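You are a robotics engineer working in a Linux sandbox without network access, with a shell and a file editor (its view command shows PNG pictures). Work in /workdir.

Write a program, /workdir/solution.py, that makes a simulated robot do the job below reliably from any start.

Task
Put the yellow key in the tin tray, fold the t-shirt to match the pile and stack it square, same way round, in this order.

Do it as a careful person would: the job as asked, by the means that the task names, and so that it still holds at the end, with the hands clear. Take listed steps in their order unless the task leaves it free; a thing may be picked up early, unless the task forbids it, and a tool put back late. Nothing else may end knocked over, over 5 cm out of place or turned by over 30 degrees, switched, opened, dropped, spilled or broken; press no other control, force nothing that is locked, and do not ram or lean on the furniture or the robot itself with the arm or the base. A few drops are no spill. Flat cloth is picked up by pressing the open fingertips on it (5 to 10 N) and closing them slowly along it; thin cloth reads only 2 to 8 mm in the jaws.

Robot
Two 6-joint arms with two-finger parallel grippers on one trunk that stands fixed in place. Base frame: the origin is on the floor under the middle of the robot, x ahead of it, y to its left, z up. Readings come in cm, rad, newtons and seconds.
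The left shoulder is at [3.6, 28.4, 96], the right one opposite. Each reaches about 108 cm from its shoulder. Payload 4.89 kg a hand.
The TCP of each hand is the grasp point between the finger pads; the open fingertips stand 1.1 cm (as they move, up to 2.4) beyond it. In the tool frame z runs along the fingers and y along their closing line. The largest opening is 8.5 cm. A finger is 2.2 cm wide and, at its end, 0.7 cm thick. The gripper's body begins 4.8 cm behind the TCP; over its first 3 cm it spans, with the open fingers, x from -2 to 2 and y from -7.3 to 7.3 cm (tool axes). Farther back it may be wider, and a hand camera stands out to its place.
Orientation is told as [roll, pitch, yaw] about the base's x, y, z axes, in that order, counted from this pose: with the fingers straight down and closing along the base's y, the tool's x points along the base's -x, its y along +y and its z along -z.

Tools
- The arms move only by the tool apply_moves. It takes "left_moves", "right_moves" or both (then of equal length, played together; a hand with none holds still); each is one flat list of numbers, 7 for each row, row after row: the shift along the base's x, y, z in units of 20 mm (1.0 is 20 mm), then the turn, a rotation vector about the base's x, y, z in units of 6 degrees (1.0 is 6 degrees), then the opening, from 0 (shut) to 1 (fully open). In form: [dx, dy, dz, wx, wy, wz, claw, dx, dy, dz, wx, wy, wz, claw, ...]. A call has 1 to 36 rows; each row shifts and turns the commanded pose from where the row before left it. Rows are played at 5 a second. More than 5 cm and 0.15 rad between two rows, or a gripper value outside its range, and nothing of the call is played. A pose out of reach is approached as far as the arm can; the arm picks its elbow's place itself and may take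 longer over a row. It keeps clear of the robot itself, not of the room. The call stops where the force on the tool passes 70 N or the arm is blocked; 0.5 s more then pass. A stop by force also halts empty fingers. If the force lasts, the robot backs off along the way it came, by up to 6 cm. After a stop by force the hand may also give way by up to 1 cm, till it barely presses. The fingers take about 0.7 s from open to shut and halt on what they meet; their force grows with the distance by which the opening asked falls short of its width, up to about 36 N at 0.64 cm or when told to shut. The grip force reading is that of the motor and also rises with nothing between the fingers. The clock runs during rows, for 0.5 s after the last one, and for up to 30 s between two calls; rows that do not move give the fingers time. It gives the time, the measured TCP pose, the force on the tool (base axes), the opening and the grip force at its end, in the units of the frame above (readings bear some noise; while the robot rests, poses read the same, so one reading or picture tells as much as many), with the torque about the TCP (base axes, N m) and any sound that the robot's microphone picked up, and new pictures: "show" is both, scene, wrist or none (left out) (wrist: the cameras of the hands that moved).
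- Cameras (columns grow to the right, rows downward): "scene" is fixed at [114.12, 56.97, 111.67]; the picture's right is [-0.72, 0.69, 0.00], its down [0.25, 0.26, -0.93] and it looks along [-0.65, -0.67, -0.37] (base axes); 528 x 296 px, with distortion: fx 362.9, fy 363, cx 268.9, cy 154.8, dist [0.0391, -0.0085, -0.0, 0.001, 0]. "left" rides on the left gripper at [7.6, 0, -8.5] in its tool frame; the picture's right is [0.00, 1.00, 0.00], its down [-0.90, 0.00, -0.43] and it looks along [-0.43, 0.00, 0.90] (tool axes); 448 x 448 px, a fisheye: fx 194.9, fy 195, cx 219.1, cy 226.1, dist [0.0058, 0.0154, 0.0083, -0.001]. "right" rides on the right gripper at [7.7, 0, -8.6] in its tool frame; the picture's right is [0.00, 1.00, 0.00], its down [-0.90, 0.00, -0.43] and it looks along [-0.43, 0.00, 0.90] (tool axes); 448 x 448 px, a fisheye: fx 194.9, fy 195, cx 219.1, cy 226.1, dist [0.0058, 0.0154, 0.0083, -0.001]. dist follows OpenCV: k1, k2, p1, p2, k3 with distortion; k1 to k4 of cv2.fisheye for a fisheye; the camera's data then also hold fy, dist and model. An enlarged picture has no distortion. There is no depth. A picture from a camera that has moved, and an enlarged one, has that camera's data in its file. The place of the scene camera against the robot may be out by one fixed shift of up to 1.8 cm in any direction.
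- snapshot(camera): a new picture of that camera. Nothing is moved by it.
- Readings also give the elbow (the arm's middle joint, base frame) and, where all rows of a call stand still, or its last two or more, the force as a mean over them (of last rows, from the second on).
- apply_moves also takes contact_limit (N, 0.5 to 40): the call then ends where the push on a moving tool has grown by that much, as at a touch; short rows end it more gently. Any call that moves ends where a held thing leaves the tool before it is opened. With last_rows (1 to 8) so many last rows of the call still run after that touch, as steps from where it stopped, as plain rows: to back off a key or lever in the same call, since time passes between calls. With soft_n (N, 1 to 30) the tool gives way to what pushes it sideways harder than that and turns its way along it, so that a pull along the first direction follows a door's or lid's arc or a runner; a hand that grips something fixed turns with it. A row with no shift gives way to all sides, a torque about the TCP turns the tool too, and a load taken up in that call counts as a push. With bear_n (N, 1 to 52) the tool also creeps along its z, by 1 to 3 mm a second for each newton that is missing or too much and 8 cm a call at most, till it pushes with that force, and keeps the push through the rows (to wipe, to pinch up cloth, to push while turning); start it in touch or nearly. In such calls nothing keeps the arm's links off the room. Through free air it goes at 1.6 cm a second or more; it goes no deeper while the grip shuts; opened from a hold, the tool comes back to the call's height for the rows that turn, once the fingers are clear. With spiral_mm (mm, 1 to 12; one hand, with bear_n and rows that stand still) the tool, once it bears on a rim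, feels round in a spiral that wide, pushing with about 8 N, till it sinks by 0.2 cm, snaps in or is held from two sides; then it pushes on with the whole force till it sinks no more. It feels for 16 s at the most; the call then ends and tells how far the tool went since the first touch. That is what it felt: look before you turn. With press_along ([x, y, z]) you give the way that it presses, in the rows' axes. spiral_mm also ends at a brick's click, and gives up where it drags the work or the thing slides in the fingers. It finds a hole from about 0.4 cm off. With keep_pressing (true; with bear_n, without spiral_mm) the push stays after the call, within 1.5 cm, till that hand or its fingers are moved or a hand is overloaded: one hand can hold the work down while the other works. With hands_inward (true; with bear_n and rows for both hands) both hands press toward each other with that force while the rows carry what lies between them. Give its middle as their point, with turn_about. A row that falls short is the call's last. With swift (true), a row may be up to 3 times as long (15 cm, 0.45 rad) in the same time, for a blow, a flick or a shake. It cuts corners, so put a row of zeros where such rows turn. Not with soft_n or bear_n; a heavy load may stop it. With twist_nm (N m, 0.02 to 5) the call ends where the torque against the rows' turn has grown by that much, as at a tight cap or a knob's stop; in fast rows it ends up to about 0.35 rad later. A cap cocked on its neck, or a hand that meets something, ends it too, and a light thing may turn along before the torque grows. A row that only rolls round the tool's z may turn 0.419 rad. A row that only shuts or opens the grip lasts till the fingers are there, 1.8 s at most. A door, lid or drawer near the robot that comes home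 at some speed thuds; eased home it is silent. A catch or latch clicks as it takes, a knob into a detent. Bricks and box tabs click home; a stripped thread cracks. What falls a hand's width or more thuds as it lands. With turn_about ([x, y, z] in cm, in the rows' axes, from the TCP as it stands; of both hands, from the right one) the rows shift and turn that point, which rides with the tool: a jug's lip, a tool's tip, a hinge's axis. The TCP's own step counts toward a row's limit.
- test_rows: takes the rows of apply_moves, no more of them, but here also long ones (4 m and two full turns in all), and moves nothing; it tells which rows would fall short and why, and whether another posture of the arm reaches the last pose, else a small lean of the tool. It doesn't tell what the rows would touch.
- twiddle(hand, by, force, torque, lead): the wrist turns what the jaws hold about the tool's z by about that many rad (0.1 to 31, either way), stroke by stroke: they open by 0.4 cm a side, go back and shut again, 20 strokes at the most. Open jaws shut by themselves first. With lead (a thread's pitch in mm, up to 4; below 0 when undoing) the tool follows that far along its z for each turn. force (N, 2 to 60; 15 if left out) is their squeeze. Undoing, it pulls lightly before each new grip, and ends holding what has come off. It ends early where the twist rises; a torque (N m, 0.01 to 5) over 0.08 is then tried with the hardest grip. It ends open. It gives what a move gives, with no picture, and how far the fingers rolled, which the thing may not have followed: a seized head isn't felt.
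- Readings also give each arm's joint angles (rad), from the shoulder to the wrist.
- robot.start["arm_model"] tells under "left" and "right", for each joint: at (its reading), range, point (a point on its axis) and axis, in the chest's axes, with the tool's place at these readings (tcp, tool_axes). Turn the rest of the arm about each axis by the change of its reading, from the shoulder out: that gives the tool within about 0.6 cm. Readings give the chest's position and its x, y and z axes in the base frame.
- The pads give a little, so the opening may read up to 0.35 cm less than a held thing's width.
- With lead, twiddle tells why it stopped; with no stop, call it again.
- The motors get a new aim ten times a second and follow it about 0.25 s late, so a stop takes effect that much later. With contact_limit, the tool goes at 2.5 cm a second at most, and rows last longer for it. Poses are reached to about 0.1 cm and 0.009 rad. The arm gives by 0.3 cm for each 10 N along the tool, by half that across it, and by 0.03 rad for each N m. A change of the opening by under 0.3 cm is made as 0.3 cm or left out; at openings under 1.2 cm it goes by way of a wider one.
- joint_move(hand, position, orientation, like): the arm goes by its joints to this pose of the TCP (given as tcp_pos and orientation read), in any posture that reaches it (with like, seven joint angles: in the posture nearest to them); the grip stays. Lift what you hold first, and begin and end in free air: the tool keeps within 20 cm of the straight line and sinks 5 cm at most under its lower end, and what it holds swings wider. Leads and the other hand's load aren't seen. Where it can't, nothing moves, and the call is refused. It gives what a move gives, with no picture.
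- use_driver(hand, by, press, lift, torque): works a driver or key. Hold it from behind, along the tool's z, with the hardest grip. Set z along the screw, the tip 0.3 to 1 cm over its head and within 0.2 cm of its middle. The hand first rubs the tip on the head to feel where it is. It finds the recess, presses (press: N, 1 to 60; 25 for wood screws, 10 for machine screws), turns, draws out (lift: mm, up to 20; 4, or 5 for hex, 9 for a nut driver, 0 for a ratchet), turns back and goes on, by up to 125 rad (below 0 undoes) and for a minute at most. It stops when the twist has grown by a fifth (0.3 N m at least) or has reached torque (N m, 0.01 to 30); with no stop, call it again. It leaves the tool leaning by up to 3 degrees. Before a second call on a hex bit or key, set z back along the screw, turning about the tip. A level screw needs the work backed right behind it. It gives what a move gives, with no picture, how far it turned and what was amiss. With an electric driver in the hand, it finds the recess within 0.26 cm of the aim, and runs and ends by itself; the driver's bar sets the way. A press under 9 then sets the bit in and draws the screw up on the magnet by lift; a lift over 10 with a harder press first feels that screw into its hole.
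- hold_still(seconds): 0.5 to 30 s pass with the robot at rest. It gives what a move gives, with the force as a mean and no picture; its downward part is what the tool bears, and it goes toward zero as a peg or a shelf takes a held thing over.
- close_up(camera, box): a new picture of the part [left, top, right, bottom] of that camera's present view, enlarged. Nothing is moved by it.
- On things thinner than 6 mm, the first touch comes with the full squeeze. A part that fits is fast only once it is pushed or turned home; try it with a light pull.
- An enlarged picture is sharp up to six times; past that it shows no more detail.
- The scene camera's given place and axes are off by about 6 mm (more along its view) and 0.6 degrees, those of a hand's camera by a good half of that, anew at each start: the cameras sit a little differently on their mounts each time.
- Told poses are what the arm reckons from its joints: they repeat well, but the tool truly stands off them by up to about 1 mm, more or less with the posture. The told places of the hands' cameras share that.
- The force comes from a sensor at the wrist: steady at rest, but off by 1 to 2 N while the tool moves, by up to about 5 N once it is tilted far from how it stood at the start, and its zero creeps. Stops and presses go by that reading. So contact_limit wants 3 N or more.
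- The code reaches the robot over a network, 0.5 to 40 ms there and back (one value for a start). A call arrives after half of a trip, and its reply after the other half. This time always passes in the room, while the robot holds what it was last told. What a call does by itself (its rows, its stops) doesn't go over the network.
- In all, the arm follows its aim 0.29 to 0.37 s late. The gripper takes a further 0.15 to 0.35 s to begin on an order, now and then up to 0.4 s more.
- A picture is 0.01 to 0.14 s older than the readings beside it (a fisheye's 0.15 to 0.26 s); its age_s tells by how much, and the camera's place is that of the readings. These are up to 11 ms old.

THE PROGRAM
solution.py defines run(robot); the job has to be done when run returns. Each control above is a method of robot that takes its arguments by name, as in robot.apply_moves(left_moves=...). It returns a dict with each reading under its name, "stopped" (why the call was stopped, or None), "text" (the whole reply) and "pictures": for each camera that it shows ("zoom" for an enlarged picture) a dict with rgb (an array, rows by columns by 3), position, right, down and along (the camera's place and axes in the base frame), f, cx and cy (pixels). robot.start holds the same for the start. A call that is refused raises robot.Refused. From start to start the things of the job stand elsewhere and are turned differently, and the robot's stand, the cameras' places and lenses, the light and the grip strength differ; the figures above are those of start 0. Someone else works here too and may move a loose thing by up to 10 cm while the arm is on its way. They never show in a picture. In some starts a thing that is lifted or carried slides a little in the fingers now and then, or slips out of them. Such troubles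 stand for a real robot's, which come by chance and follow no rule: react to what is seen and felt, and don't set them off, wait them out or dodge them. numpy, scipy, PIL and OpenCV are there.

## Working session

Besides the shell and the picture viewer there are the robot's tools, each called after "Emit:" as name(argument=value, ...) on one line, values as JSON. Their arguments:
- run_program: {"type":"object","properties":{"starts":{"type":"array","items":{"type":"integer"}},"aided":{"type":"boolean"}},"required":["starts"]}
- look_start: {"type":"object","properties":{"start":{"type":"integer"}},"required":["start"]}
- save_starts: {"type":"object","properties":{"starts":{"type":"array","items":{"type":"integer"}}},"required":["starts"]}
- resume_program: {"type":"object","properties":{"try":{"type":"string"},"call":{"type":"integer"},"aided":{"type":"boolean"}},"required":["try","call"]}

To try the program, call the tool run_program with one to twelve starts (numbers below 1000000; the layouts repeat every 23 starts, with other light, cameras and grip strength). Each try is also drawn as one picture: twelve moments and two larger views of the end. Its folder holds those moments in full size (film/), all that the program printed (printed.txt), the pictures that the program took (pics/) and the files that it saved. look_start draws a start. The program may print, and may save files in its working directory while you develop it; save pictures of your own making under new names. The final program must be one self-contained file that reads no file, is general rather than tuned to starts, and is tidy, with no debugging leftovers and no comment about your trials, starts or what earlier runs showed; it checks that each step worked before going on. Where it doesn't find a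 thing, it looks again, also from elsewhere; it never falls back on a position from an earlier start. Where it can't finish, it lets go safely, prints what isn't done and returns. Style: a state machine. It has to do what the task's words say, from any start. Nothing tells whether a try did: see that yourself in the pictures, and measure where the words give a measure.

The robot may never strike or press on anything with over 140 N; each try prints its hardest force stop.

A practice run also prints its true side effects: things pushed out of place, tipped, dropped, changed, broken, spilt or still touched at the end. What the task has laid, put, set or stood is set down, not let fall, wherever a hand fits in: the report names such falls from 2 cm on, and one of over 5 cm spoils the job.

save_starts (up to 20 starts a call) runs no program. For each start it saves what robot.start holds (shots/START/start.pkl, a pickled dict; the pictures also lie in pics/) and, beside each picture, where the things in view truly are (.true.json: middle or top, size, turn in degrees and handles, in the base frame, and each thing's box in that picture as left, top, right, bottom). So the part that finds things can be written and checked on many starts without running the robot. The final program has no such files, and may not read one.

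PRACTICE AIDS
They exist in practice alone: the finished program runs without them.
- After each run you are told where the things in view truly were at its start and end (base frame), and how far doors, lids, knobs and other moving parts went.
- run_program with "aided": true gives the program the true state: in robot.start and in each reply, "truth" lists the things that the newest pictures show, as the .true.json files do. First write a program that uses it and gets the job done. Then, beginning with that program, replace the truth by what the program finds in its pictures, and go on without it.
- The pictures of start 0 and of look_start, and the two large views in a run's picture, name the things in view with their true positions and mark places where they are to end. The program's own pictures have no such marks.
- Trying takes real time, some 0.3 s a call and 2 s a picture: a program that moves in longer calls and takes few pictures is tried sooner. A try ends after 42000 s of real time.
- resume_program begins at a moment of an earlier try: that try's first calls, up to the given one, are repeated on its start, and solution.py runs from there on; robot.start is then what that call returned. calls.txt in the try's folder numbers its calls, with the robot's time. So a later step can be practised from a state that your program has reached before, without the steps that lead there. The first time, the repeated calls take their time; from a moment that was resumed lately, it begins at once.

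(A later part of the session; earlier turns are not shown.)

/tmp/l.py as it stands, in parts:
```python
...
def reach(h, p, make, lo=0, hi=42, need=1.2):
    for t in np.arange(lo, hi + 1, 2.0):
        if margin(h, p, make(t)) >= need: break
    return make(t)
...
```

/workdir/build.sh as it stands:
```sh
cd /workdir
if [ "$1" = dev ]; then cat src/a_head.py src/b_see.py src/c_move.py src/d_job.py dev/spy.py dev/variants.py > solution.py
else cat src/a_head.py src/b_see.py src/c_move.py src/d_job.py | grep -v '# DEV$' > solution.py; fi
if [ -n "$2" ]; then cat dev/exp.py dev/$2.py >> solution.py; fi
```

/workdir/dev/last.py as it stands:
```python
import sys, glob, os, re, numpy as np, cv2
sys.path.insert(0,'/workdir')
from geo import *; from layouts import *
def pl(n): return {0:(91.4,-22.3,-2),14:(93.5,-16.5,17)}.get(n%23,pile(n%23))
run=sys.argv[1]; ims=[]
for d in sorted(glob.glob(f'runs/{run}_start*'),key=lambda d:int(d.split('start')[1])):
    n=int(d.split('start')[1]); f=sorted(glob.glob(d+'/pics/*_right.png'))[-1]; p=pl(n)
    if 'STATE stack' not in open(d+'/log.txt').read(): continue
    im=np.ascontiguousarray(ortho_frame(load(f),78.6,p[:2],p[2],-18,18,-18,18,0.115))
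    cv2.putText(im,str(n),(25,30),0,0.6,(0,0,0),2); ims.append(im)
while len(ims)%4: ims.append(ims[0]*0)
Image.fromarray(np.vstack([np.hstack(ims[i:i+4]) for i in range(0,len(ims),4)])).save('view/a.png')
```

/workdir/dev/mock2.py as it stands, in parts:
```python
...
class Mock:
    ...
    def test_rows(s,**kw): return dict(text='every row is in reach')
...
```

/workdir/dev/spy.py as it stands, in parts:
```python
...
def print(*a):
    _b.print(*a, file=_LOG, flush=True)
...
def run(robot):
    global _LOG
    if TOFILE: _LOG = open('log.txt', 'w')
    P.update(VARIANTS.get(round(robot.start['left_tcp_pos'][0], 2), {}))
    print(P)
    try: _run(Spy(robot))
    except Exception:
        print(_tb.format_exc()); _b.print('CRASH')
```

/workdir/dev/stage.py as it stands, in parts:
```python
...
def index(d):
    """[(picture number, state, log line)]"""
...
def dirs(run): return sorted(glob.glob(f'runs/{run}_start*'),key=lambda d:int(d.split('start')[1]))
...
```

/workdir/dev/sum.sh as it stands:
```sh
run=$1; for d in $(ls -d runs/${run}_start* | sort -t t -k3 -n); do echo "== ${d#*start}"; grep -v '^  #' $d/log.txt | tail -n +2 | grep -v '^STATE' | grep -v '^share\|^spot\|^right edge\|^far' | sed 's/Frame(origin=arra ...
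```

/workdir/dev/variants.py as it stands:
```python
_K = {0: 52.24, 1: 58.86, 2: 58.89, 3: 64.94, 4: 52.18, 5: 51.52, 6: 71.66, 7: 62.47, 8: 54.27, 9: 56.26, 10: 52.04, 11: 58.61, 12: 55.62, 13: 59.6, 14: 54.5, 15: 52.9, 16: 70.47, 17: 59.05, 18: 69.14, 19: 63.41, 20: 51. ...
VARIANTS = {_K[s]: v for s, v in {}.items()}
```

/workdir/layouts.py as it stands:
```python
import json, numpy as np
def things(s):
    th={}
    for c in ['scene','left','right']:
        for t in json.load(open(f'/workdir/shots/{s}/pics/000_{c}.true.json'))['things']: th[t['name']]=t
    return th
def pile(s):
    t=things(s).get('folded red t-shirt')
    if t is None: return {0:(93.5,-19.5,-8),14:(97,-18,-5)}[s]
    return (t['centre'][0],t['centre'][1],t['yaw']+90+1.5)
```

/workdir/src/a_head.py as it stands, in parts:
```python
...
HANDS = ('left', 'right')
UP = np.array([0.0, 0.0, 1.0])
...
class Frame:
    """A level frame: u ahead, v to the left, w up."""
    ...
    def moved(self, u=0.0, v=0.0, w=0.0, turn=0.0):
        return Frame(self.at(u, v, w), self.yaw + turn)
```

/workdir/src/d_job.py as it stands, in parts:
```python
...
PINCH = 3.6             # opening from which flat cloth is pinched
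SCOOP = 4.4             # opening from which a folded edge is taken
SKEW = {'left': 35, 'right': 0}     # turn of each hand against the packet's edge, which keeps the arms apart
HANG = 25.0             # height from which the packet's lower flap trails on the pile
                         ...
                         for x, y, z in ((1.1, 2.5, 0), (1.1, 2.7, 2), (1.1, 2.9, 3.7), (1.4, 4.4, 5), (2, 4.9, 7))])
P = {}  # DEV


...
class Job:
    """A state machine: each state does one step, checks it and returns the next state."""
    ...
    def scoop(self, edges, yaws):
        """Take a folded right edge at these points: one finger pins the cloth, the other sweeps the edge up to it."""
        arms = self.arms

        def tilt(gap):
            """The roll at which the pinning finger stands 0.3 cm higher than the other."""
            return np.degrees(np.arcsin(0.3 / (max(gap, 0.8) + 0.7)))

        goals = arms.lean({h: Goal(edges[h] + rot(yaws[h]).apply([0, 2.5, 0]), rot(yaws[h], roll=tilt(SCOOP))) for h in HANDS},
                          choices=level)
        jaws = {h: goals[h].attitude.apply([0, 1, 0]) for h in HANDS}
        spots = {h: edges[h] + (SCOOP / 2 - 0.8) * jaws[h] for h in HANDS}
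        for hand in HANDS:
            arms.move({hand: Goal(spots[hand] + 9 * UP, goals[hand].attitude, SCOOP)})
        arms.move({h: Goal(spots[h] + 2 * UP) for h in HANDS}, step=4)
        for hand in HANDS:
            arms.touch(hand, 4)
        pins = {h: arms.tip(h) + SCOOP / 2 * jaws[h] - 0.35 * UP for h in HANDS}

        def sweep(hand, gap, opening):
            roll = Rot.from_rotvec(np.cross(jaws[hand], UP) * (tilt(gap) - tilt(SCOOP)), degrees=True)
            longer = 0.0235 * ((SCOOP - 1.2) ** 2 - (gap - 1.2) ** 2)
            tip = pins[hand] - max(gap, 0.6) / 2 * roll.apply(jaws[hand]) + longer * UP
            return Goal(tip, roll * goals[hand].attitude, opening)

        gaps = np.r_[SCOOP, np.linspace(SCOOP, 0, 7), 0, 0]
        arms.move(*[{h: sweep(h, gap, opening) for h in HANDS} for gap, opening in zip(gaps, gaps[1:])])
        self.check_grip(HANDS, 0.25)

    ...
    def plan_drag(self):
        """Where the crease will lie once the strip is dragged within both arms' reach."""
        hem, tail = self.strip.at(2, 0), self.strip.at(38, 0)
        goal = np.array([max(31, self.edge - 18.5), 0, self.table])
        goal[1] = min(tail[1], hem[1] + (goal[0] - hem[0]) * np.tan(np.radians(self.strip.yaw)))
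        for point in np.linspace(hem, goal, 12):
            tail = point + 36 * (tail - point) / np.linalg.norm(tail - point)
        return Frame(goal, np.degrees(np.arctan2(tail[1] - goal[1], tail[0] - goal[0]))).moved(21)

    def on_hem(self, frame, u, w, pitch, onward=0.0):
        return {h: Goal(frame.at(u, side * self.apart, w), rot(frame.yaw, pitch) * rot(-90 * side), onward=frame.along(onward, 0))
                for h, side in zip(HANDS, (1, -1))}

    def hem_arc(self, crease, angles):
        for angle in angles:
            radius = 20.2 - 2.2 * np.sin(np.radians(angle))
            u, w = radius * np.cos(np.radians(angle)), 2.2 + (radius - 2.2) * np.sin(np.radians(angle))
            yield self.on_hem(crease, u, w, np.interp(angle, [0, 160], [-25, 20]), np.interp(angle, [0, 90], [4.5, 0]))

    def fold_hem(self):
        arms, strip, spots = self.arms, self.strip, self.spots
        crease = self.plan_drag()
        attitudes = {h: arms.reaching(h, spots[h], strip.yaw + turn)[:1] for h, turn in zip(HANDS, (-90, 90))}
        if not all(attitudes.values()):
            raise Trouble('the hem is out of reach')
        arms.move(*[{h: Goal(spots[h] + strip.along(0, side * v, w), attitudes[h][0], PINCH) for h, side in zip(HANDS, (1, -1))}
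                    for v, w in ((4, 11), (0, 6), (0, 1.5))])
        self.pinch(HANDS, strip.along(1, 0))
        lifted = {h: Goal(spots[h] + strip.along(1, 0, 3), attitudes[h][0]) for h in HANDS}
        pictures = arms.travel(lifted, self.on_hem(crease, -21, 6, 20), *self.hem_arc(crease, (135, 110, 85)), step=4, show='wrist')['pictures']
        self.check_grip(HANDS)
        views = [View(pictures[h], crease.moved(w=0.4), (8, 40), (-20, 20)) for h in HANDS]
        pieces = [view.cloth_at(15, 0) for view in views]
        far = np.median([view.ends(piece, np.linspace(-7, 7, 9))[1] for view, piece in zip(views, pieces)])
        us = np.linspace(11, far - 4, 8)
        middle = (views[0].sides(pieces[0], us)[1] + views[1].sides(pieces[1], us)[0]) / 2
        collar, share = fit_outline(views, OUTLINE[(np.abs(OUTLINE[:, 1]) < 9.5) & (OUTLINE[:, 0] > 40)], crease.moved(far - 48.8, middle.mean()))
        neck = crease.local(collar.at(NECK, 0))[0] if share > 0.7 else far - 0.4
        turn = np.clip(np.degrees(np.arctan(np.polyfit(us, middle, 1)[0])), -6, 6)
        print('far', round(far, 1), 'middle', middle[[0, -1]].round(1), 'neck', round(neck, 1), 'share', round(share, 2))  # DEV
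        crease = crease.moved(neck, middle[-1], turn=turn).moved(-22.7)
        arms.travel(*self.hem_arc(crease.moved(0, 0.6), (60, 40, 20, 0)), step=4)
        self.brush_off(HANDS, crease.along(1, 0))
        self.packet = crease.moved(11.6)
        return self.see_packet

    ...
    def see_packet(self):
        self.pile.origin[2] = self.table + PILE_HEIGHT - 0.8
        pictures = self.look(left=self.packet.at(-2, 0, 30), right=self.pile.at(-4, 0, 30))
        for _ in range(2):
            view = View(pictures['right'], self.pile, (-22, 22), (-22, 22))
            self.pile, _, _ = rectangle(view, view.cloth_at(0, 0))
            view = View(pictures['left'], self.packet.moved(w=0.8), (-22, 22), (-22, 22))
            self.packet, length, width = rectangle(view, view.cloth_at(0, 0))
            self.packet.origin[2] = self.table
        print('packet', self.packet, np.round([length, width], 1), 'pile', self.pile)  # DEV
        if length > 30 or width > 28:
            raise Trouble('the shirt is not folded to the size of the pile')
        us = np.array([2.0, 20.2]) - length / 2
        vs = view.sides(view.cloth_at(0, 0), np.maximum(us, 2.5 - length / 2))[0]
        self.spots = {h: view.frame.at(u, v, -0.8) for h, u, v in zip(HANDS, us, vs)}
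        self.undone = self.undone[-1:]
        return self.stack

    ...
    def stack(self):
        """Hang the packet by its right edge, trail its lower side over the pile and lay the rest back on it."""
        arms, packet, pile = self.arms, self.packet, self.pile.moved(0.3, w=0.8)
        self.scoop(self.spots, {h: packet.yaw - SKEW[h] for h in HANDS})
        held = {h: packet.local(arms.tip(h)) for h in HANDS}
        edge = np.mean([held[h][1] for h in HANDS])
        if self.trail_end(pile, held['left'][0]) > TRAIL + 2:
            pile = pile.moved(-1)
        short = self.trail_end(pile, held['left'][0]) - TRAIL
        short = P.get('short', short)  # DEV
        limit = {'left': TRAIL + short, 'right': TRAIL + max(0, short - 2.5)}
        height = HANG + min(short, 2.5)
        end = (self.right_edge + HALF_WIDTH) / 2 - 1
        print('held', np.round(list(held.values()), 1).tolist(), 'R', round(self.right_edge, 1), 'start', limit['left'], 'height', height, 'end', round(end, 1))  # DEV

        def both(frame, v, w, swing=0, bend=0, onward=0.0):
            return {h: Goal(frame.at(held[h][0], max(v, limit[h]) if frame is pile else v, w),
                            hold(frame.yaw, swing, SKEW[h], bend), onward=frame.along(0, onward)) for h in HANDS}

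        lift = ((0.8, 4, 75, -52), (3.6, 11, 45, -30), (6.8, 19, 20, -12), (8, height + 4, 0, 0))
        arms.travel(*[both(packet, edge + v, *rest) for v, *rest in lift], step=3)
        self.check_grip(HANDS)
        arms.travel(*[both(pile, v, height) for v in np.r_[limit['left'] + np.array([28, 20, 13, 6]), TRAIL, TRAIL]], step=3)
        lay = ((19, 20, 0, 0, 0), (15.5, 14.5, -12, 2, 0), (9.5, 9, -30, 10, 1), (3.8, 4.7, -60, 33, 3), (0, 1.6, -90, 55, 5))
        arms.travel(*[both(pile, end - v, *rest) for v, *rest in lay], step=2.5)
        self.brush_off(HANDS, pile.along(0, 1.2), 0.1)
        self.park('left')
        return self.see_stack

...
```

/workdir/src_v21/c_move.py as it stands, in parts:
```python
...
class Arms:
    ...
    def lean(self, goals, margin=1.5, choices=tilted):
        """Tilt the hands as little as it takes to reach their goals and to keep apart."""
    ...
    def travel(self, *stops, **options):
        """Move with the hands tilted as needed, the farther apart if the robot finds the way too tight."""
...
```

View /workdir/view/a.png

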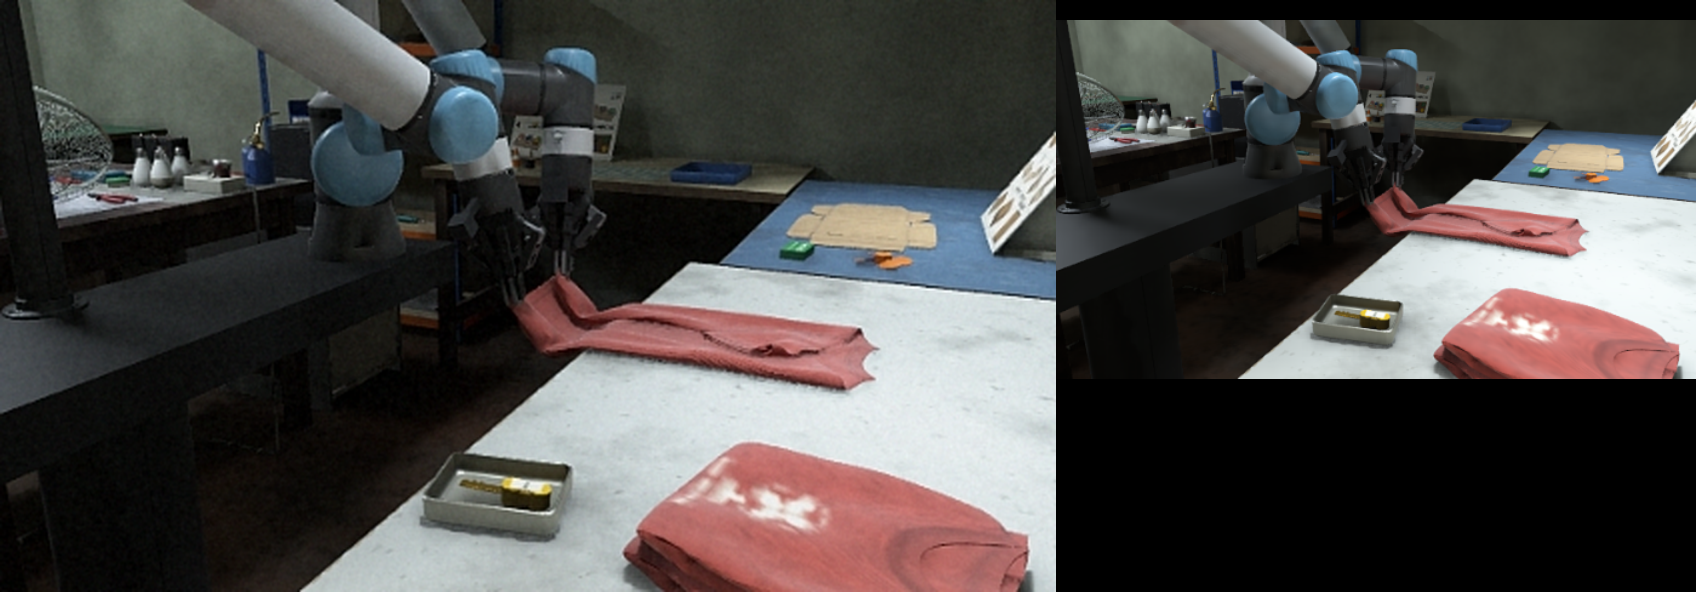

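```bash
cd /workdir; cat > dev/x4.py <<'E'
def run(robot):
    global _LOG
    _LOG = open('log.txt', 'w')
    job = Job(robot); arms = job.arms; job.table = arms.floor = 74.1; job.edge = 50; job.apart = 7.8
    for sy, syaw in ((40, -2), (44, -8)):
        strip = Frame(np.array([54.0, sy, 76.1]), syaw)
        lifted = job.on_hem(strip, 2.5, 1.5, 0)
        arms.travel(job.on_hem(strip, 2.5, 15, 0)); arms.travel(lifted)
        print('strip', sy, syaw)
        for x in (31, 34, 37, 40):
            line = []
            for y in (28, 31, 33, 35, 37, 39, 41, 44):
                yaw = np.degrees(np.arctan2(sy - 1 - y, 50))
                crease = Frame(np.array([x, y, 74.1]), yaw).moved(21)
                res = []
                for margin in (1.5, 3.5):
                    leaning = [arms.lean(s, margin) for s in (job.on_hem(crease, -21, 6, 20), *job.hem_arc(crease, (135, 110, 85)))]
                    rows = arms.rows(leaning, 12)
                    text = robot.test_rows(**{h + '_moves': rows[h][:36].ravel().tolist() for h in rows})['text']
                    import re
                    res.append(','.join(sorted(set(re.findall(r'row (\d+): the arm would meet', text)), key=int)[:1]) or ('-' if 'short' not in text else 's'))
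                    if (x, y, margin) == (31, 39, 1.5): print(text[:900], len(rows['left']))
                line.append('/'.join(res))
            print(x, line)
E
sh build.sh dev x4
```

```text
(no output)
```

Emit:
run_program(starts=[3], aided=true)

```text
start 3: the program ran to its end; ended at 25 s after 136 calls; force stops 0; side effects: none; picture: runs/024_start3/film.png
truly, at the start (base frame, cm): yellow key middle [59.6, 4.9, 74.9], turned 97.0 degrees; key tray top [57.4, -8.5, 74.4], turned 11.0 degrees; red t-shirt middle [80.3, 40.1, 74.2], its own corners (two of the hem, then the upper outer ends) [[53.4, 23.2, 74.2], [55.3, 59.7, 74.3], [94.4, 66.9, 74.3], [91.6, 12.1, 74.3]], the middle of its top edge [102.7, 39.0, 74.2], 100% lying open; tin tray middle [57.4, -8.5, 75.1], turned 11.0 degrees; folded red t-shirt middle [83.1, -6.4, 77.1], turned -100.0 degrees; folded red t-shirt middle [82.7, -7.8, 75.0], turned -103.0 degrees
truly, at the end (base frame, cm): yellow key middle [59.6, 4.9, 74.9], turned 97.0 degrees; key tray top [57.4, -8.5, 74.4], turned 11.0 degrees; red t-shirt middle [80.3, 40.1, 74.2], its own corners (two of the hem, then the upper outer ends) [[53.4, 23.2, 74.2], [55.3, 59.7, 74.3], [94.4, 66.9, 74.3], [91.6, 12.1, 74.3]], the middle of its top edge [102.7, 39.0, 74.2], 100% lying open; tin tray middle [57.4, -8.5, 75.1], turned 11.0 degrees
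```

```bash
cd /workdir; cat runs/024*/log.txt; cat runs/024*/printed.txt | tail -5
```

```text
strip 40 -2
left hand would fall short: row 3 (row 3: the arm would meet the other arm; short by 3.4 cm and 0.035 rad; another posture of the arm reaches the last pose)
right hand would fall short: row 3 (row 3: the arm would meet the other arm; short by 4.9 cm and 0.052 rad; another posture of the arm reaches the last pose) 8
31 ['-/-', '-/-', '-/-', '3/3', '3/3', '3/3', '3/3', '3/3']
34 ['-/-', '-/-', '-/-', '-/-', '3/3', '3/3', '3/3', '3/3']
37 ['-/-', '-/-', '-/-', '-/-', '-/-', '-/-', '3/-', '3/3']
40 ['-/-', '-/-', '-/-', '-/-', '-/-', '-/-', '-/-', '3/3']
strip 44 -8
left hand would fall short: row 3 (row 3: the arm would meet the other arm; short by 1.9 cm and 0.017 rad; another posture of the arm reaches the last pose)
right hand would fall short: row 3 (row 3: the arm would meet the other arm; short by 3.4 cm and 0.052 rad; another posture of the arm reaches the last pose) 8
31 ['-/-', '-/-', '-/-', '-/-', '3/3', '3/3', '3/3', '3/3']
34 ['-/-', '-/-', '-/-', '-/-', '-/-', '3/3', '3/3', '3/3']
37 ['-/-', '-/-', '-/-', '-/-', '-/-', '-/-', '-/-', '2/2']
40 ['-/-', '-/-', '-/-', '-/-', '-/-', '-/-', '-/-', '-/-']
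```

```bash
cd /workdir; python3 - <<'E'
import sys; sys.path.insert(0,'/workdir/dev')
from stage import *
from scipy.spatial.transform import Rotation as R
for d in dirs('023'):
    t=open(d+'/log.txt').read()
    m=re.findall(r'packet Frame\(origin=array\(\[([^\]]*)\]\), yaw=(?:np.float64\()?([-\d.e]+)',t)
    if not m: continue
    yaw=float(m[-1][1]); L=[l for k,s,l in index(d) if s=='stack'][-4:]
    print(d[9:],[[ (np.array(eval(o))-[0,0,round(yaw)]).tolist() for o in re.findall(r'o=(\[[^\]]*\])',l)] for l in L[:2]], 'tests',open(d+'/calls.txt').read().count('test_rows'))
E
grep -n "caught\|end = " runs/015_start4/solution.py | head; sh dev/sum.sh 015 900 | grep -A1 '== 4\|== 13\|== 8\|== 12' | grep -o 'held.*'; python3 dev/last.py 015
```

```text
start0 [[[12, -8, -37], [11, -2, 4]], [[0, -39, 0], [5, -25, -1]]] tests 7
start1 [[[11, 0, -35], [11, 2, 0]], [[1, -35, -1], [12, -12, -1]]] tests 7
start2 [[[12, 0, -35], [12, 0, 1]], [[0, -35, 1], [20, -20, -3]]] tests 7
start5 [[[11, -8, -36], [12, -28, 14]], [[0, -35, 0], [43, -37, -14]]] tests 7
start6 [[[12, -4, -35], [12, -8, -1]], [[0, -35, 0], [26, -23, -5]]] tests 7
start13 [[[12, -12, -37], [12, -14, 7]], [[0, -35, 0], [26, -28, -6]]] tests 7
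start14 [[[12, -8, -37], [14, -37, 16]], [[0, -34, 0], [54, -44, -23]]] tests 8
start17 [[[12, -2, -36], [11, 2, 0]], [[0, -35, 0], [8, -12, -1]]] tests 7
start18 [[[12, -2, -35], [12, 4, 1]], [[0, -35, 0], [7, -12, 0]]] tests 7
start20 [[[12, -8, -36], [11, 0, 1]], [[0, -35, 0], [13, -19, -2]]] tests 7
start21 [[[11, -2, -35], [12, 2, 0]], [[0, -35, 0], [16, -12, -2]]] tests 7
695:        end = start + way * inward
825:        end = max(0, start + half + 0.5) - edge + P['end']
held [[-9.6,-8.8,0.5],[8.0,-8.3,0.6]] half 10.7 start -12.2 end 8.1;offset 0.0 outline [[-12.0,11.8],[-9.2,10.4]];
held [[-8.9,-8.2,0.7],[8.0,-7.5,0.8]] half 10.8 start -12.3 end 7.3;offset -0.0 outline [[-11.8,11.0],[-8.8,10.4]];
held [[-9.1,-8.3,0.6],[8.2,-7.7,0.6]] half 10.9 start -12.4 end 7.5;offset -0.8 outline [[-12.4,11.0],[-9.2,9.8]];
held [[-9.0,-8.5,0.7],[7.5,-7.2,0.9]] half 11.3 start -9.3 end 9.8;offset 2.7 outline [[-11.4,10.8],[-8.8,12.2]];offset 0.8 outline [[-11.2,11.0],[-8.8,11.2]];
```

View /workdir/view/a.png

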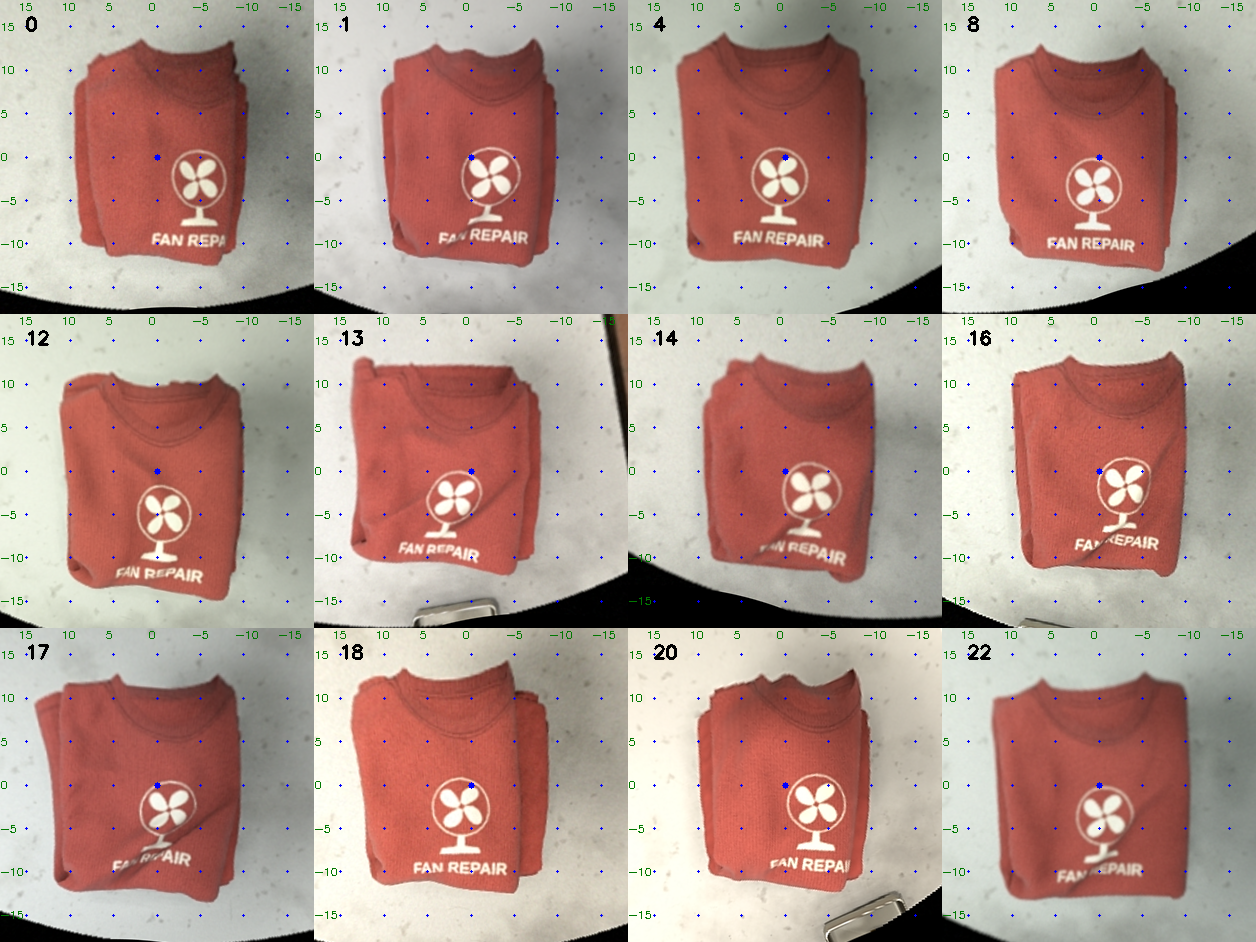

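```bash
cd /workdir; python3 - <<'E'
s=open('src/d_job.py').read()
def rep(a,b):
    global s
    assert s.count(a)==1,a
    s=s.replace(a,b)
rep("SCOOP = 4.4             # opening from which a folded edge is taken\n","""SCOOP = 5.2             # opening from which a folded edge is taken
SCOOP_STEP = 0.7        # how much higher the finger on the cloth stands than the one beside it
SCOOP_DRAW = 1.5        # how far that finger draws the top layer toward the edge
CAUGHT = 2.0            # how far the cloth then reaches into the fingers
HEM_LEFT = 0.3          # the hem is laid this far to the left, so that it ends up hidden
""")
rep('''"""The roll at which the pinning finger stands 0.3 cm higher than the other."""
            return np.degrees(np.arcsin(0.3 /''','''return np.degrees(np.arcsin(SCOOP_STEP /''')
rep("- 0.35 * UP for h in HANDS}","- 0.25 * UP for h in HANDS}")
rep("            tip = pins[hand] - max(gap, 0.6) / 2 * roll.apply(jaws[hand]) + longer * UP\n",
"""            drawn = SCOOP_DRAW * (1 - gap / SCOOP) * (jaws[hand] - jaws[hand][2] * UP)
            tip = pins[hand] - drawn - max(gap, 0.6) / 2 * roll.apply(jaws[hand]) + longer * UP
""")
rep("HALF_WIDTH) / 2 - 1\n","HALF_WIDTH) / 2 - CAUGHT\n")
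rep("crease.moved(0, 0.6)","crease.moved(0, HEM_LEFT)")
rep("np.array([2.0, 20.2])","np.array([2.0, 19.8])")
rep("""        goal[1] = min(tail[1], hem[1] + (goal[0] - hem[0]) * np.tan(np.radians(self.strip.yaw)))
""","""        goal[1] = min(36.5, tail[1], hem[1] + (goal[0] - hem[0]) * np.tan(np.radians(self.strip.yaw)))
        goal[0] = max(goal[0], goal[1] - 1)
""")
rep('''"""Where the crease will lie once the strip is dragged within both arms' reach."""''','''"""Where the crease will lie once the strip is dragged within both arms' reach, clear of the left shoulder."""''')
rep("        short = P.get('short', short)  # DEV\n","")
rep("P = {}  # DEV\n","")
open('src/d_job.py','w').write(s)
s=open('dev/spy.py').read()
rep("    P.update(VARIANTS.get(round(robot.start['left_tcp_pos'][0], 2), {}))\n","    P = VARIANTS.get(round(robot.start['left_tcp_pos'][0], 2), {}); globals().update(P)\n")
open('dev/spy.py','w').write(s)
E
cat > dev/setvar.py <<'E'
import sys
s=open('/workdir/dev/variants.py').read()
open('/workdir/dev/variants.py','w').write(s[:s.index('VARIANTS')]+"VARIANTS = {_K[s]: v for ss, v in "+sys.argv[1]+" for s in ss}\n")
E
python3 dev/setvar.py "[((9,10,11),dict(SCOOP=6.0,SCOOP_DRAW=2.0,CAUGHT=2.6)),((1,15,19),dict(SCOOP_DRAW=2.2,SCOOP_STEP=0.5))]"; sh build.sh dev; for s in 3 5 9 6 8 14; do python3 dev/mock2.py q $s; done
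```

```text
3 t 96 {'reachl': (0.8, 55), 'cam': (3.6, 75), 'j6': (51.9, 55), 'x': (34.7, 55), 'reachr': (0.8, 90), 'apart': (2.1, 75)} ['[ 37.3 -26.    0. ] [ 0.  0. -3.]', '[37.3 26.   0. ] [ 0.  0. -3.]', 'start -11.0 height 25.0 end 8.5'] packet [70. 39.  4.]
5 t 101 {'reachl': (0.3, 22), 'cam': (4.1, 79), 'j6': (48.6, 49), 'x': (36.2, 58), 'reachr': (0.4, 56), 'apart': (1.7, 76)} ['[ 37.3 -26.    0. ] [ -0.  -4. -11.]', '[37.3 26.   0. ] [  0. -20.  -6.]', 'start -11.0 height 25.0 end 8.4'] packet [72. 38.  2.]
9 t 99 {'reachl': (0.6, 21), 'cam': (8.0, 77), 'j6': (58.6, 56), 'x': (31.1, 56), 'reachr': (0.4, 70), 'apart': (1.4, 74)} ['[ 37.3 -26.    0. ] [ 0. -4.  1.]', '[37.3 26.   0. ] [0. 0. 1.]', 'start -11.0 height 25.0 end 7.9'] packet [67. 33.  1.]
6 t 99 {'reachl': (0.7, 30), 'cam': (7.8, 77), 'j6': (56.8, 48), 'x': (31.0, 56), 'reachr': (0.5, 92), 'apart': (0.9, 88)} ['[ 37.3 -26.    0. ] [ 0.  0. -6.]', '[37.3 26.   0. ] [ 0.  0. -6.]', 'start -11.0 height 25.0 end 8.4'] packet [67. 33.  1.]
8 t 100 {'reachl': (0.2, 35), 'cam': (5.5, 27), 'j6': (58.8, 57), 'x': (36.0, 57), 'reachr': (0.0, 55), 'apart': (1.6, 75)} ['[ 37.3 -26.    0. ] [  0. -20.  -4.]', '[37.3 26.   0. ] [  0. -16.   1.]', 'start -11.0 height 25.0 end 8.4'] packet [72. 34.  1.]
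14 t 100 {'reachl': (0.3, 21), 'cam': (3.2, 78), 'j6': (58.5, 48), 'x': (41.1, 57), 'reachr': (0.0, 55), 'apart': (0.7, 89)} ['[ 37.3 -26.    0. ] [  0. -22. -12.]', '[37.3 26.   0. ] [ -0. -28.  -2.]', 'start -11.0 height 25.0 end 8.5'] packet [77. 34.  1.]
```

Emit:
run_program(starts=[0,2,3,5,7,14,9,10,11,1,15,19])

```text
start 0: the program ran to its end; ended at 118 s after 56 calls; force stops 0; side effects: none; picture: runs/025_start0/film.png
truly, at the start (base frame, cm): yellow key middle [67.5, -15.9, 74.9], turned 66.0 degrees; key tray top [65.0, -27.0, 74.4], turned -90.0 degrees; red t-shirt middle [88.1, 22.0, 74.2], its own corners (two of the hem, then the upper outer ends) [[63.5, 2.0, 74.2], [60.9, 38.3, 74.3], [98.8, 50.3, 74.3], [102.8, -4.4, 74.3]], the middle of its top edge [110.4, 23.7, 74.2], 100% lying open; tin tray middle [65.0, -27.0, 75.1], turned -90.0 degrees
truly, at the end (base frame, cm): yellow key middle [65.0, -26.9, 75.3], turned -5.0 degrees; key tray top [65.0, -27.0, 74.4], turned -90.0 degrees; red t-shirt middle [90.9, -22.7, 79.3], its own corners (two of the hem, then the upper outer ends) [[104.0, -15.4, 78.5], [102.8, -25.7, 78.3], [95.0, -17.5, 78.2], [93.4, -27.4, 79.8]], the middle of its top edge [102.0, -22.6, 79.1], 27% lying open; folded red t-shirt middle [91.4, -22.3, 77.1], turned -92.0 degrees; folded red t-shirt middle [91.1, -23.4, 75.0], turned -95.0 degrees; tin tray middle [65.0, -27.0, 75.1], turned -90.0 degrees

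start 2: the program ran to its end; ended at 119 s after 56 calls; force stops 0; side effects: none; picture: runs/025_start2/film.png
truly, at the start (base frame, cm): yellow key middle [55.8, 2.7, 74.9], turned 175.0 degrees; key tray top [55.0, -17.0, 74.4], turned -90.0 degrees; red t-shirt middle [79.2, 31.9, 74.2], its own corners (two of the hem, then the upper outer ends) [[51.4, 16.6, 74.2], [55.4, 52.8, 74.3], [94.8, 57.8, 74.3], [88.8, 3.2, 74.3]], the middle of its top edge [101.5, 29.5, 74.2], 100% lying open; tin tray middle [55.0, -17.0, 75.1], turned -90.0 degrees; folded red t-shirt middle [81.7, -15.3, 77.1], turned -101.0 degrees; folded red t-shirt middle [81.3, -16.7, 75.0], turned -104.0 degrees
truly, at the end (base frame, cm): yellow key middle [54.9, -17.8, 75.3], turned -177.0 degrees; key tray top [55.0, -17.0, 74.4], turned -90.0 degrees; red t-shirt middle [80.4, -15.4, 79.7], its own corners (two of the hem, then the upper outer ends) [[92.1, -14.3, 79.1], [86.0, -18.2, 79.7], [81.8, -22.3, 79.6], [85.1, -19.8, 80.5]], the middle of its top edge [92.5, -19.4, 78.3], 26% lying open; folded red t-shirt middle [81.7, -15.3, 77.1], turned -101.0 degrees; folded red t-shirt middle [81.3, -16.7, 75.0], turned -104.0 degrees; tin tray middle [55.0, -17.0, 75.1], turned -90.0 degrees

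start 3: the program ran to its end; ended at 116 s after 56 calls; force stops 0; side effects: none; picture: runs/025_start3/film.png
truly, at the start (base frame, cm): yellow key middle [59.6, 4.9, 74.9], turned 97.0 degrees; key tray top [57.4, -8.5, 74.4], turned 11.0 degrees; red t-shirt middle [80.3, 40.1, 74.2], its own corners (two of the hem, then the upper outer ends) [[53.4, 23.2, 74.2], [55.3, 59.7, 74.3], [94.4, 66.9, 74.3], [91.6, 12.1, 74.3]], the middle of its top edge [102.7, 39.0, 74.2], 100% lying open; tin tray middle [57.4, -8.5, 75.1], turned 11.0 degrees; folded red t-shirt middle [83.1, -6.4, 77.1], turned -100.0 degrees; folded red t-shirt middle [82.7, -7.8, 75.0], turned -103.0 degrees
truly, at the end (base frame, cm): yellow key middle [57.8, -8.4, 75.3], turned 100.0 degrees; key tray top [57.4, -8.5, 74.4], turned 11.0 degrees; red t-shirt middle [82.1, -5.9, 79.4], its own corners (two of the hem, then the upper outer ends) [[96.3, -4.6, 79.3], [92.6, -10.0, 78.3], [84.7, 0.0, 78.2], [85.0, -10.0, 79.5]], the middle of its top edge [93.0, -10.1, 79.9], 27% lying open; folded red t-shirt middle [83.1, -6.4, 77.1], turned -100.0 degrees; folded red t-shirt middle [82.7, -7.8, 75.0], turned -103.0 degrees; tin tray middle [57.4, -8.5, 75.1], turned 11.0 degrees

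start 5: the program ran to its end; ended at 122 s after 56 calls; force stops 0; side effects: none; picture: runs/025_start5/film.png
truly, at the start (base frame, cm): yellow key middle [62.5, 2.3, 74.9], turned 111.0 degrees; key tray top [65.0, -12.0, 74.4], turned -90.0 degrees; red t-shirt middle [88.0, 38.8, 74.2], its own corners (two of the hem, then the upper outer ends) [[59.0, 25.9, 74.2], [66.0, 61.7, 74.3], [105.7, 63.3, 74.3], [95.2, 9.4, 74.3]], the middle of its top edge [110.0, 34.5, 74.2], 100% lying open; tin tray middle [65.0, -12.0, 75.1], turned -90.0 degrees; folded red t-shirt middle [90.2, -9.7, 77.1], turned -103.0 degrees; folded red t-shirt middle [89.8, -10.8, 75.0], turned -106.0 degrees
truly, at the end (base frame, cm): yellow key middle [65.0, -12.1, 75.3], turned 176.0 degrees; key tray top [65.0, -12.0, 74.4], turned -90.0 degrees; red t-shirt middle [89.8, -8.4, 79.5], its own corners (two of the hem, then the upper outer ends) [[104.4, -8.6, 79.3], [97.6, -13.5, 78.3], [90.1, -3.7, 78.2], [94.1, -12.1, 79.5]], the middle of its top edge [101.0, -11.9, 79.0], 27% lying open; folded red t-shirt middle [90.2, -9.7, 77.1], turned -103.0 degrees; folded red t-shirt middle [89.8, -10.8, 75.0], turned -106.0 degrees; tin tray middle [65.0, -12.0, 75.1], turned -90.0 degrees

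start 7: the program ran to its end; ended at 121 s after 56 calls; force stops 0; side effects: none; picture: runs/025_start7/film.png
truly, at the start (base frame, cm): yellow key middle [60.9, -5.4, 74.9], turned -78.0 degrees; key tray top [60.0, -22.0, 74.4], turned -90.0 degrees; red t-shirt middle [84.8, 27.8, 74.2], its own corners (two of the hem, then the upper outer ends) [[58.2, 10.6, 74.2], [59.5, 47.0, 74.3], [98.5, 54.8, 74.3], [96.5, 0.0, 74.3]], the middle of its top edge [107.2, 27.0, 74.2], 100% lying open; tin tray middle [60.0, -22.0, 75.1], turned -90.0 degrees; folded red t-shirt middle [81.8, -16.7, 77.1], turned -84.0 degrees; folded red t-shirt middle [82.1, -17.1, 75.0], turned -86.0 degrees
truly, at the end (base frame, cm): yellow key middle [59.9, -21.7, 75.3], turned 0.0 degrees; key tray top [60.0, -22.0, 74.4], turned -90.0 degrees; red t-shirt middle [81.3, -17.0, 79.3], its own corners (two of the hem, then the upper outer ends) [[91.8, -8.2, 78.8], [93.3, -23.2, 78.3], [83.5, -14.9, 78.2], [85.5, -20.1, 79.7]], the middle of its top edge [93.5, -15.8, 79.0], 29% lying open; folded red t-shirt middle [81.8, -16.7, 77.1], turned -84.0 degrees; folded red t-shirt middle [82.1, -17.1, 75.0], turned -86.0 degrees; tin tray middle [60.0, -22.0, 75.1], turned -90.0 degrees

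start 14: the program ran to its end; ended at 120 s after 57 calls; force stops 0; side effects: none; picture: runs/025_start14/film.png
truly, at the start (base frame, cm): yellow key middle [67.3, -0.2, 74.9], turned 131.0 degrees; key tray top [70.0, -17.0, 74.4], turned -90.0 degrees; red t-shirt middle [93.3, 34.6, 74.2], its own corners (two of the hem, then the upper outer ends) [[65.2, 19.8, 74.2], [69.9, 56.0, 74.3], [109.4, 60.2, 74.3], [102.4, 5.7, 74.3]], the middle of its top edge [115.5, 31.7, 74.2], 100% lying open; tin tray middle [70.0, -17.0, 75.1], turned -90.0 degrees
truly, at the end (base frame, cm): yellow key middle [70.0, -17.2, 75.3], turned 180.0 degrees; key tray top [70.0, -17.0, 74.4], turned -90.0 degrees; red t-shirt middle [92.2, -18.0, 79.4], its own corners (two of the hem, then the upper outer ends) [[102.8, -8.0, 78.8], [102.8, -19.8, 78.3], [88.8, -14.6, 78.2], [95.9, -20.5, 79.1]], the middle of its top edge [104.1, -16.6, 78.9], 28% lying open; folded red t-shirt middle [93.5, -16.5, 77.1], turned -73.0 degrees; folded red t-shirt middle [93.7, -16.7, 75.0], turned -76.0 degrees; tin tray middle [70.0, -17.0, 75.1], turned -90.0 degrees

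start 9: the program ran to its end; ended at 117 s after 56 calls; force stops 0; side effects: none; picture: runs/025_start9/film.png
truly, at the start (base frame, cm): yellow key middle [61.2, 6.1, 74.9], turned -34.0 degrees; key tray top [60.0, -17.0, 74.4], turned -90.0 degrees; red t-shirt middle [80.6, 33.4, 74.2], its own corners (two of the hem, then the upper outer ends) [[54.9, 14.8, 74.2], [54.4, 51.3, 74.3], [92.9, 61.0, 74.3], [93.7, 6.1, 74.3]], the middle of its top edge [103.0, 33.7, 74.2], 100% lying open; tin tray middle [60.0, -17.0, 75.1], turned -90.0 degrees; folded red t-shirt middle [86.9, -14.0, 77.1], turned -108.0 degrees; folded red t-shirt middle [86.5, -14.7, 75.0], turned -111.0 degrees
truly, at the end (base frame, cm): yellow key middle [59.8, -16.4, 75.3], turned -3.0 degrees; key tray top [60.0, -17.0, 74.4], turned -90.0 degrees; red t-shirt middle [87.0, -12.8, 79.4], its own corners (two of the hem, then the upper outer ends) [[101.3, -8.8, 78.5], [95.3, -25.3, 78.3], [89.6, -10.1, 78.2], [90.1, -17.4, 79.4]], the middle of its top edge [97.5, -17.9, 79.4], 28% lying open; folded red t-shirt middle [86.9, -14.0, 77.1], turned -108.0 degrees; folded red t-shirt middle [86.5, -14.7, 75.0], turned -111.0 degrees; tin tray middle [60.0, -17.0, 75.1], turned -90.0 degrees

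start 10: the program ran to its end; ended at 127 s after 61 calls; force stops 0; side effects: none; picture: runs/025_start10/film.png
truly, at the start (base frame, cm): yellow key middle [68.4, -6.5, 74.9], turned -78.0 degrees; key tray top [65.0, -22.0, 74.4], turned -90.0 degrees; red t-shirt middle [82.9, 25.1, 74.2], its own corners (two of the hem, then the upper outer ends) [[57.3, 6.4, 74.2], [56.6, 42.9, 74.3], [95.1, 52.8, 74.3], [96.1, -2.1, 74.3]], the middle of its top edge [105.3, 25.5, 74.2], 100% lying open; tin tray middle [65.0, -22.0, 75.1], turned -90.0 degrees; folded red t-shirt middle [85.2, -21.7, 77.1], turned -90.0 degrees; folded red t-shirt middle [85.0, -22.6, 75.0], turned -92.0 degrees
truly, at the end (base frame, cm): yellow key middle [64.4, -22.1, 75.3], turned 2.0 degrees; key tray top [65.0, -22.0, 74.4], turned -90.0 degrees; red t-shirt middle [87.1, -18.2, 78.9], its own corners (two of the hem, then the upper outer ends) [[98.7, -10.9, 76.4], [97.8, -26.9, 77.8], [90.2, -20.4, 78.2], [91.5, -18.7, 78.6]], the middle of its top edge [96.8, -21.8, 79.2], 29% lying open; folded red t-shirt middle [85.2, -21.7, 77.1], turned -90.0 degrees; folded red t-shirt middle [85.0, -22.6, 75.0], turned -92.0 degrees; tin tray middle [65.0, -22.0, 75.1], turned -90.0 degrees

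start 11: the program ran to its end; ended at 130 s after 61 calls; force stops 0; side effects: none; picture: runs/025_start11/film.png
truly, at the start (base frame, cm): yellow key middle [60.2, -10.1, 74.9], turned 3.0 degrees; key tray top [60.0, -22.0, 74.4], turned -90.0 degrees; red t-shirt middle [83.2, 28.0, 74.2], its own corners (two of the hem, then the upper outer ends) [[56.6, 10.7, 74.2], [57.9, 47.1, 74.3], [96.9, 54.9, 74.3], [94.9, 0.1, 74.3]], the middle of its top edge [105.6, 27.1, 74.2], 100% lying open; tin tray middle [60.0, -22.0, 75.1], turned -90.0 degrees; folded red t-shirt middle [85.4, -17.7, 77.1], turned -110.0 degrees; folded red t-shirt middle [85.0, -18.3, 75.0], turned -112.0 degrees
truly, at the end (base frame, cm): yellow key middle [59.6, -21.4, 75.3], turned -2.0 degrees; key tray top [60.0, -22.0, 74.4], turned -90.0 degrees; red t-shirt middle [85.3, -14.2, 78.6], its own corners (two of the hem, then the upper outer ends) [[100.0, -8.0, 74.6], [92.6, -31.0, 79.0], [87.1, -16.3, 78.2], [87.4, -18.0, 78.9]], the middle of its top edge [96.6, -16.9, 78.9], 30% lying open; folded red t-shirt middle [85.4, -17.7, 77.1], turned -110.0 degrees; folded red t-shirt middle [85.0, -18.3, 75.0], turned -112.0 degrees; tin tray middle [60.0, -22.0, 75.1], turned -90.0 degrees

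start 1: the program ran to its end; ended at 123 s after 57 calls; force stops 0; side effects: none; picture: runs/025_start1/film.png
truly, at the start (base frame, cm): yellow key middle [58.7, -4.5, 74.9], turned 12.0 degrees; key tray top [60.0, -22.0, 74.4], turned -90.0 degrees; red t-shirt middle [86.5, 21.0, 74.2], its own corners (two of the hem, then the upper outer ends) [[60.3, 3.1, 74.2], [60.8, 39.6, 74.3], [99.6, 48.2, 74.3], [98.8, -6.7, 74.3]], the middle of its top edge [108.9, 20.7, 74.2], 100% lying open; tin tray middle [60.0, -22.0, 75.1], turned -90.0 degrees; folded red t-shirt middle [84.7, -17.7, 77.1], turned -80.0 degrees; folded red t-shirt middle [85.0, -17.9, 75.0], turned -83.0 degrees
truly, at the end (base frame, cm): yellow key middle [59.9, -22.3, 75.3], turned -2.0 degrees; key tray top [60.0, -22.0, 74.4], turned -90.0 degrees; red t-shirt middle [84.0, -17.9, 79.4], its own corners (two of the hem, then the upper outer ends) [[89.2, -5.0, 76.8], [92.1, -19.6, 79.2], [87.0, -13.5, 78.2], [89.3, -21.7, 80.4]], the middle of its top edge [97.0, -14.8, 77.6], 31% lying open; folded red t-shirt middle [84.7, -17.7, 77.1], turned -80.0 degrees; folded red t-shirt middle [85.0, -17.9, 75.0], turned -83.0 degrees; tin tray middle [60.0, -22.0, 75.1], turned -90.0 degrees

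start 15: the program ran to its end; ended at 79 s after 44 calls; force stops 0; side effects: none; picture: runs/025_start15/film.png
truly, at the start (base frame, cm): yellow key middle [60.9, -8.1, 74.9], turned 20.0 degrees; key tray top [60.0, -22.0, 74.4], turned -90.0 degrees; red t-shirt middle [77.4, 25.1, 74.2], its own corners (two of the hem, then the upper outer ends) [[51.9, 6.2, 74.2], [51.0, 42.7, 74.3], [89.4, 52.9, 74.3], [90.8, -2.0, 74.3]], the middle of its top edge [99.8, 25.7, 74.2], 100% lying open; tin tray middle [60.0, -22.0, 75.1], turned -90.0 degrees; folded red t-shirt middle [85.4, -21.5, 77.1], turned -107.0 degrees; folded red t-shirt middle [85.0, -22.4, 75.0], turned -109.0 degrees
truly, at the end (base frame, cm): yellow key middle [55.3, -28.6, 75.0], turned -48.0 degrees; key tray top [60.0, -22.0, 74.4], turned -90.0 degrees; red t-shirt middle [77.4, 25.1, 74.2], its own corners (two of the hem, then the upper outer ends) [[51.9, 6.2, 74.2], [51.0, 42.7, 74.3], [89.4, 52.9, 74.3], [90.8, -2.0, 74.3]], the middle of its top edge [99.8, 25.7, 74.2], 100% lying open; tin tray middle [60.0, -22.0, 75.1], turned -90.0 degrees; folded red t-shirt middle [85.4, -21.5, 77.1], turned -107.0 degrees; folded red t-shirt middle [85.0, -22.4, 75.0], turned -109.0 degrees

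start 19: the program ran to its end; ended at 118 s after 56 calls; force stops 0; side effects: none; picture: runs/025_start19/film.png
truly, at the start (base frame, cm): yellow key middle [63.8, -14.2, 74.9], turned -135.0 degrees; key tray top [60.0, -27.0, 74.4], turned -90.0 degrees; red t-shirt middle [83.9, 25.5, 74.2], its own corners (two of the hem, then the upper outer ends) [[55.7, 11.0, 74.2], [60.7, 47.1, 74.3], [100.2, 50.9, 74.3], [92.7, -3.5, 74.3]], the middle of its top edge [106.1, 22.4, 74.2], 100% lying open; tin tray middle [60.0, -27.0, 75.1], turned -90.0 degrees; folded red t-shirt middle [87.5, -22.5, 77.1], turned -86.0 degrees; folded red t-shirt middle [87.5, -23.1, 75.0], turned -89.0 degrees
truly, at the end (base frame, cm): yellow key middle [59.9, -26.2, 75.3], turned 180.0 degrees; key tray top [60.0, -27.0, 74.4], turned -90.0 degrees; red t-shirt middle [86.8, -22.8, 79.4], its own corners (two of the hem, then the upper outer ends) [[98.2, -14.1, 78.7], [98.2, -29.0, 78.3], [88.9, -19.5, 78.2], [90.9, -26.4, 79.5]], the middle of its top edge [98.9, -22.2, 79.0], 28% lying open; folded red t-shirt middle [87.5, -22.5, 77.1], turned -86.0 degrees; folded red t-shirt middle [87.5, -23.1, 75.0], turned -89.0 degrees; tin tray middle [60.0, -27.0, 75.1], turned -90.0 degrees; switch carton middle [67.0, 82.0, 74.9], turned -96.0 degrees
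```

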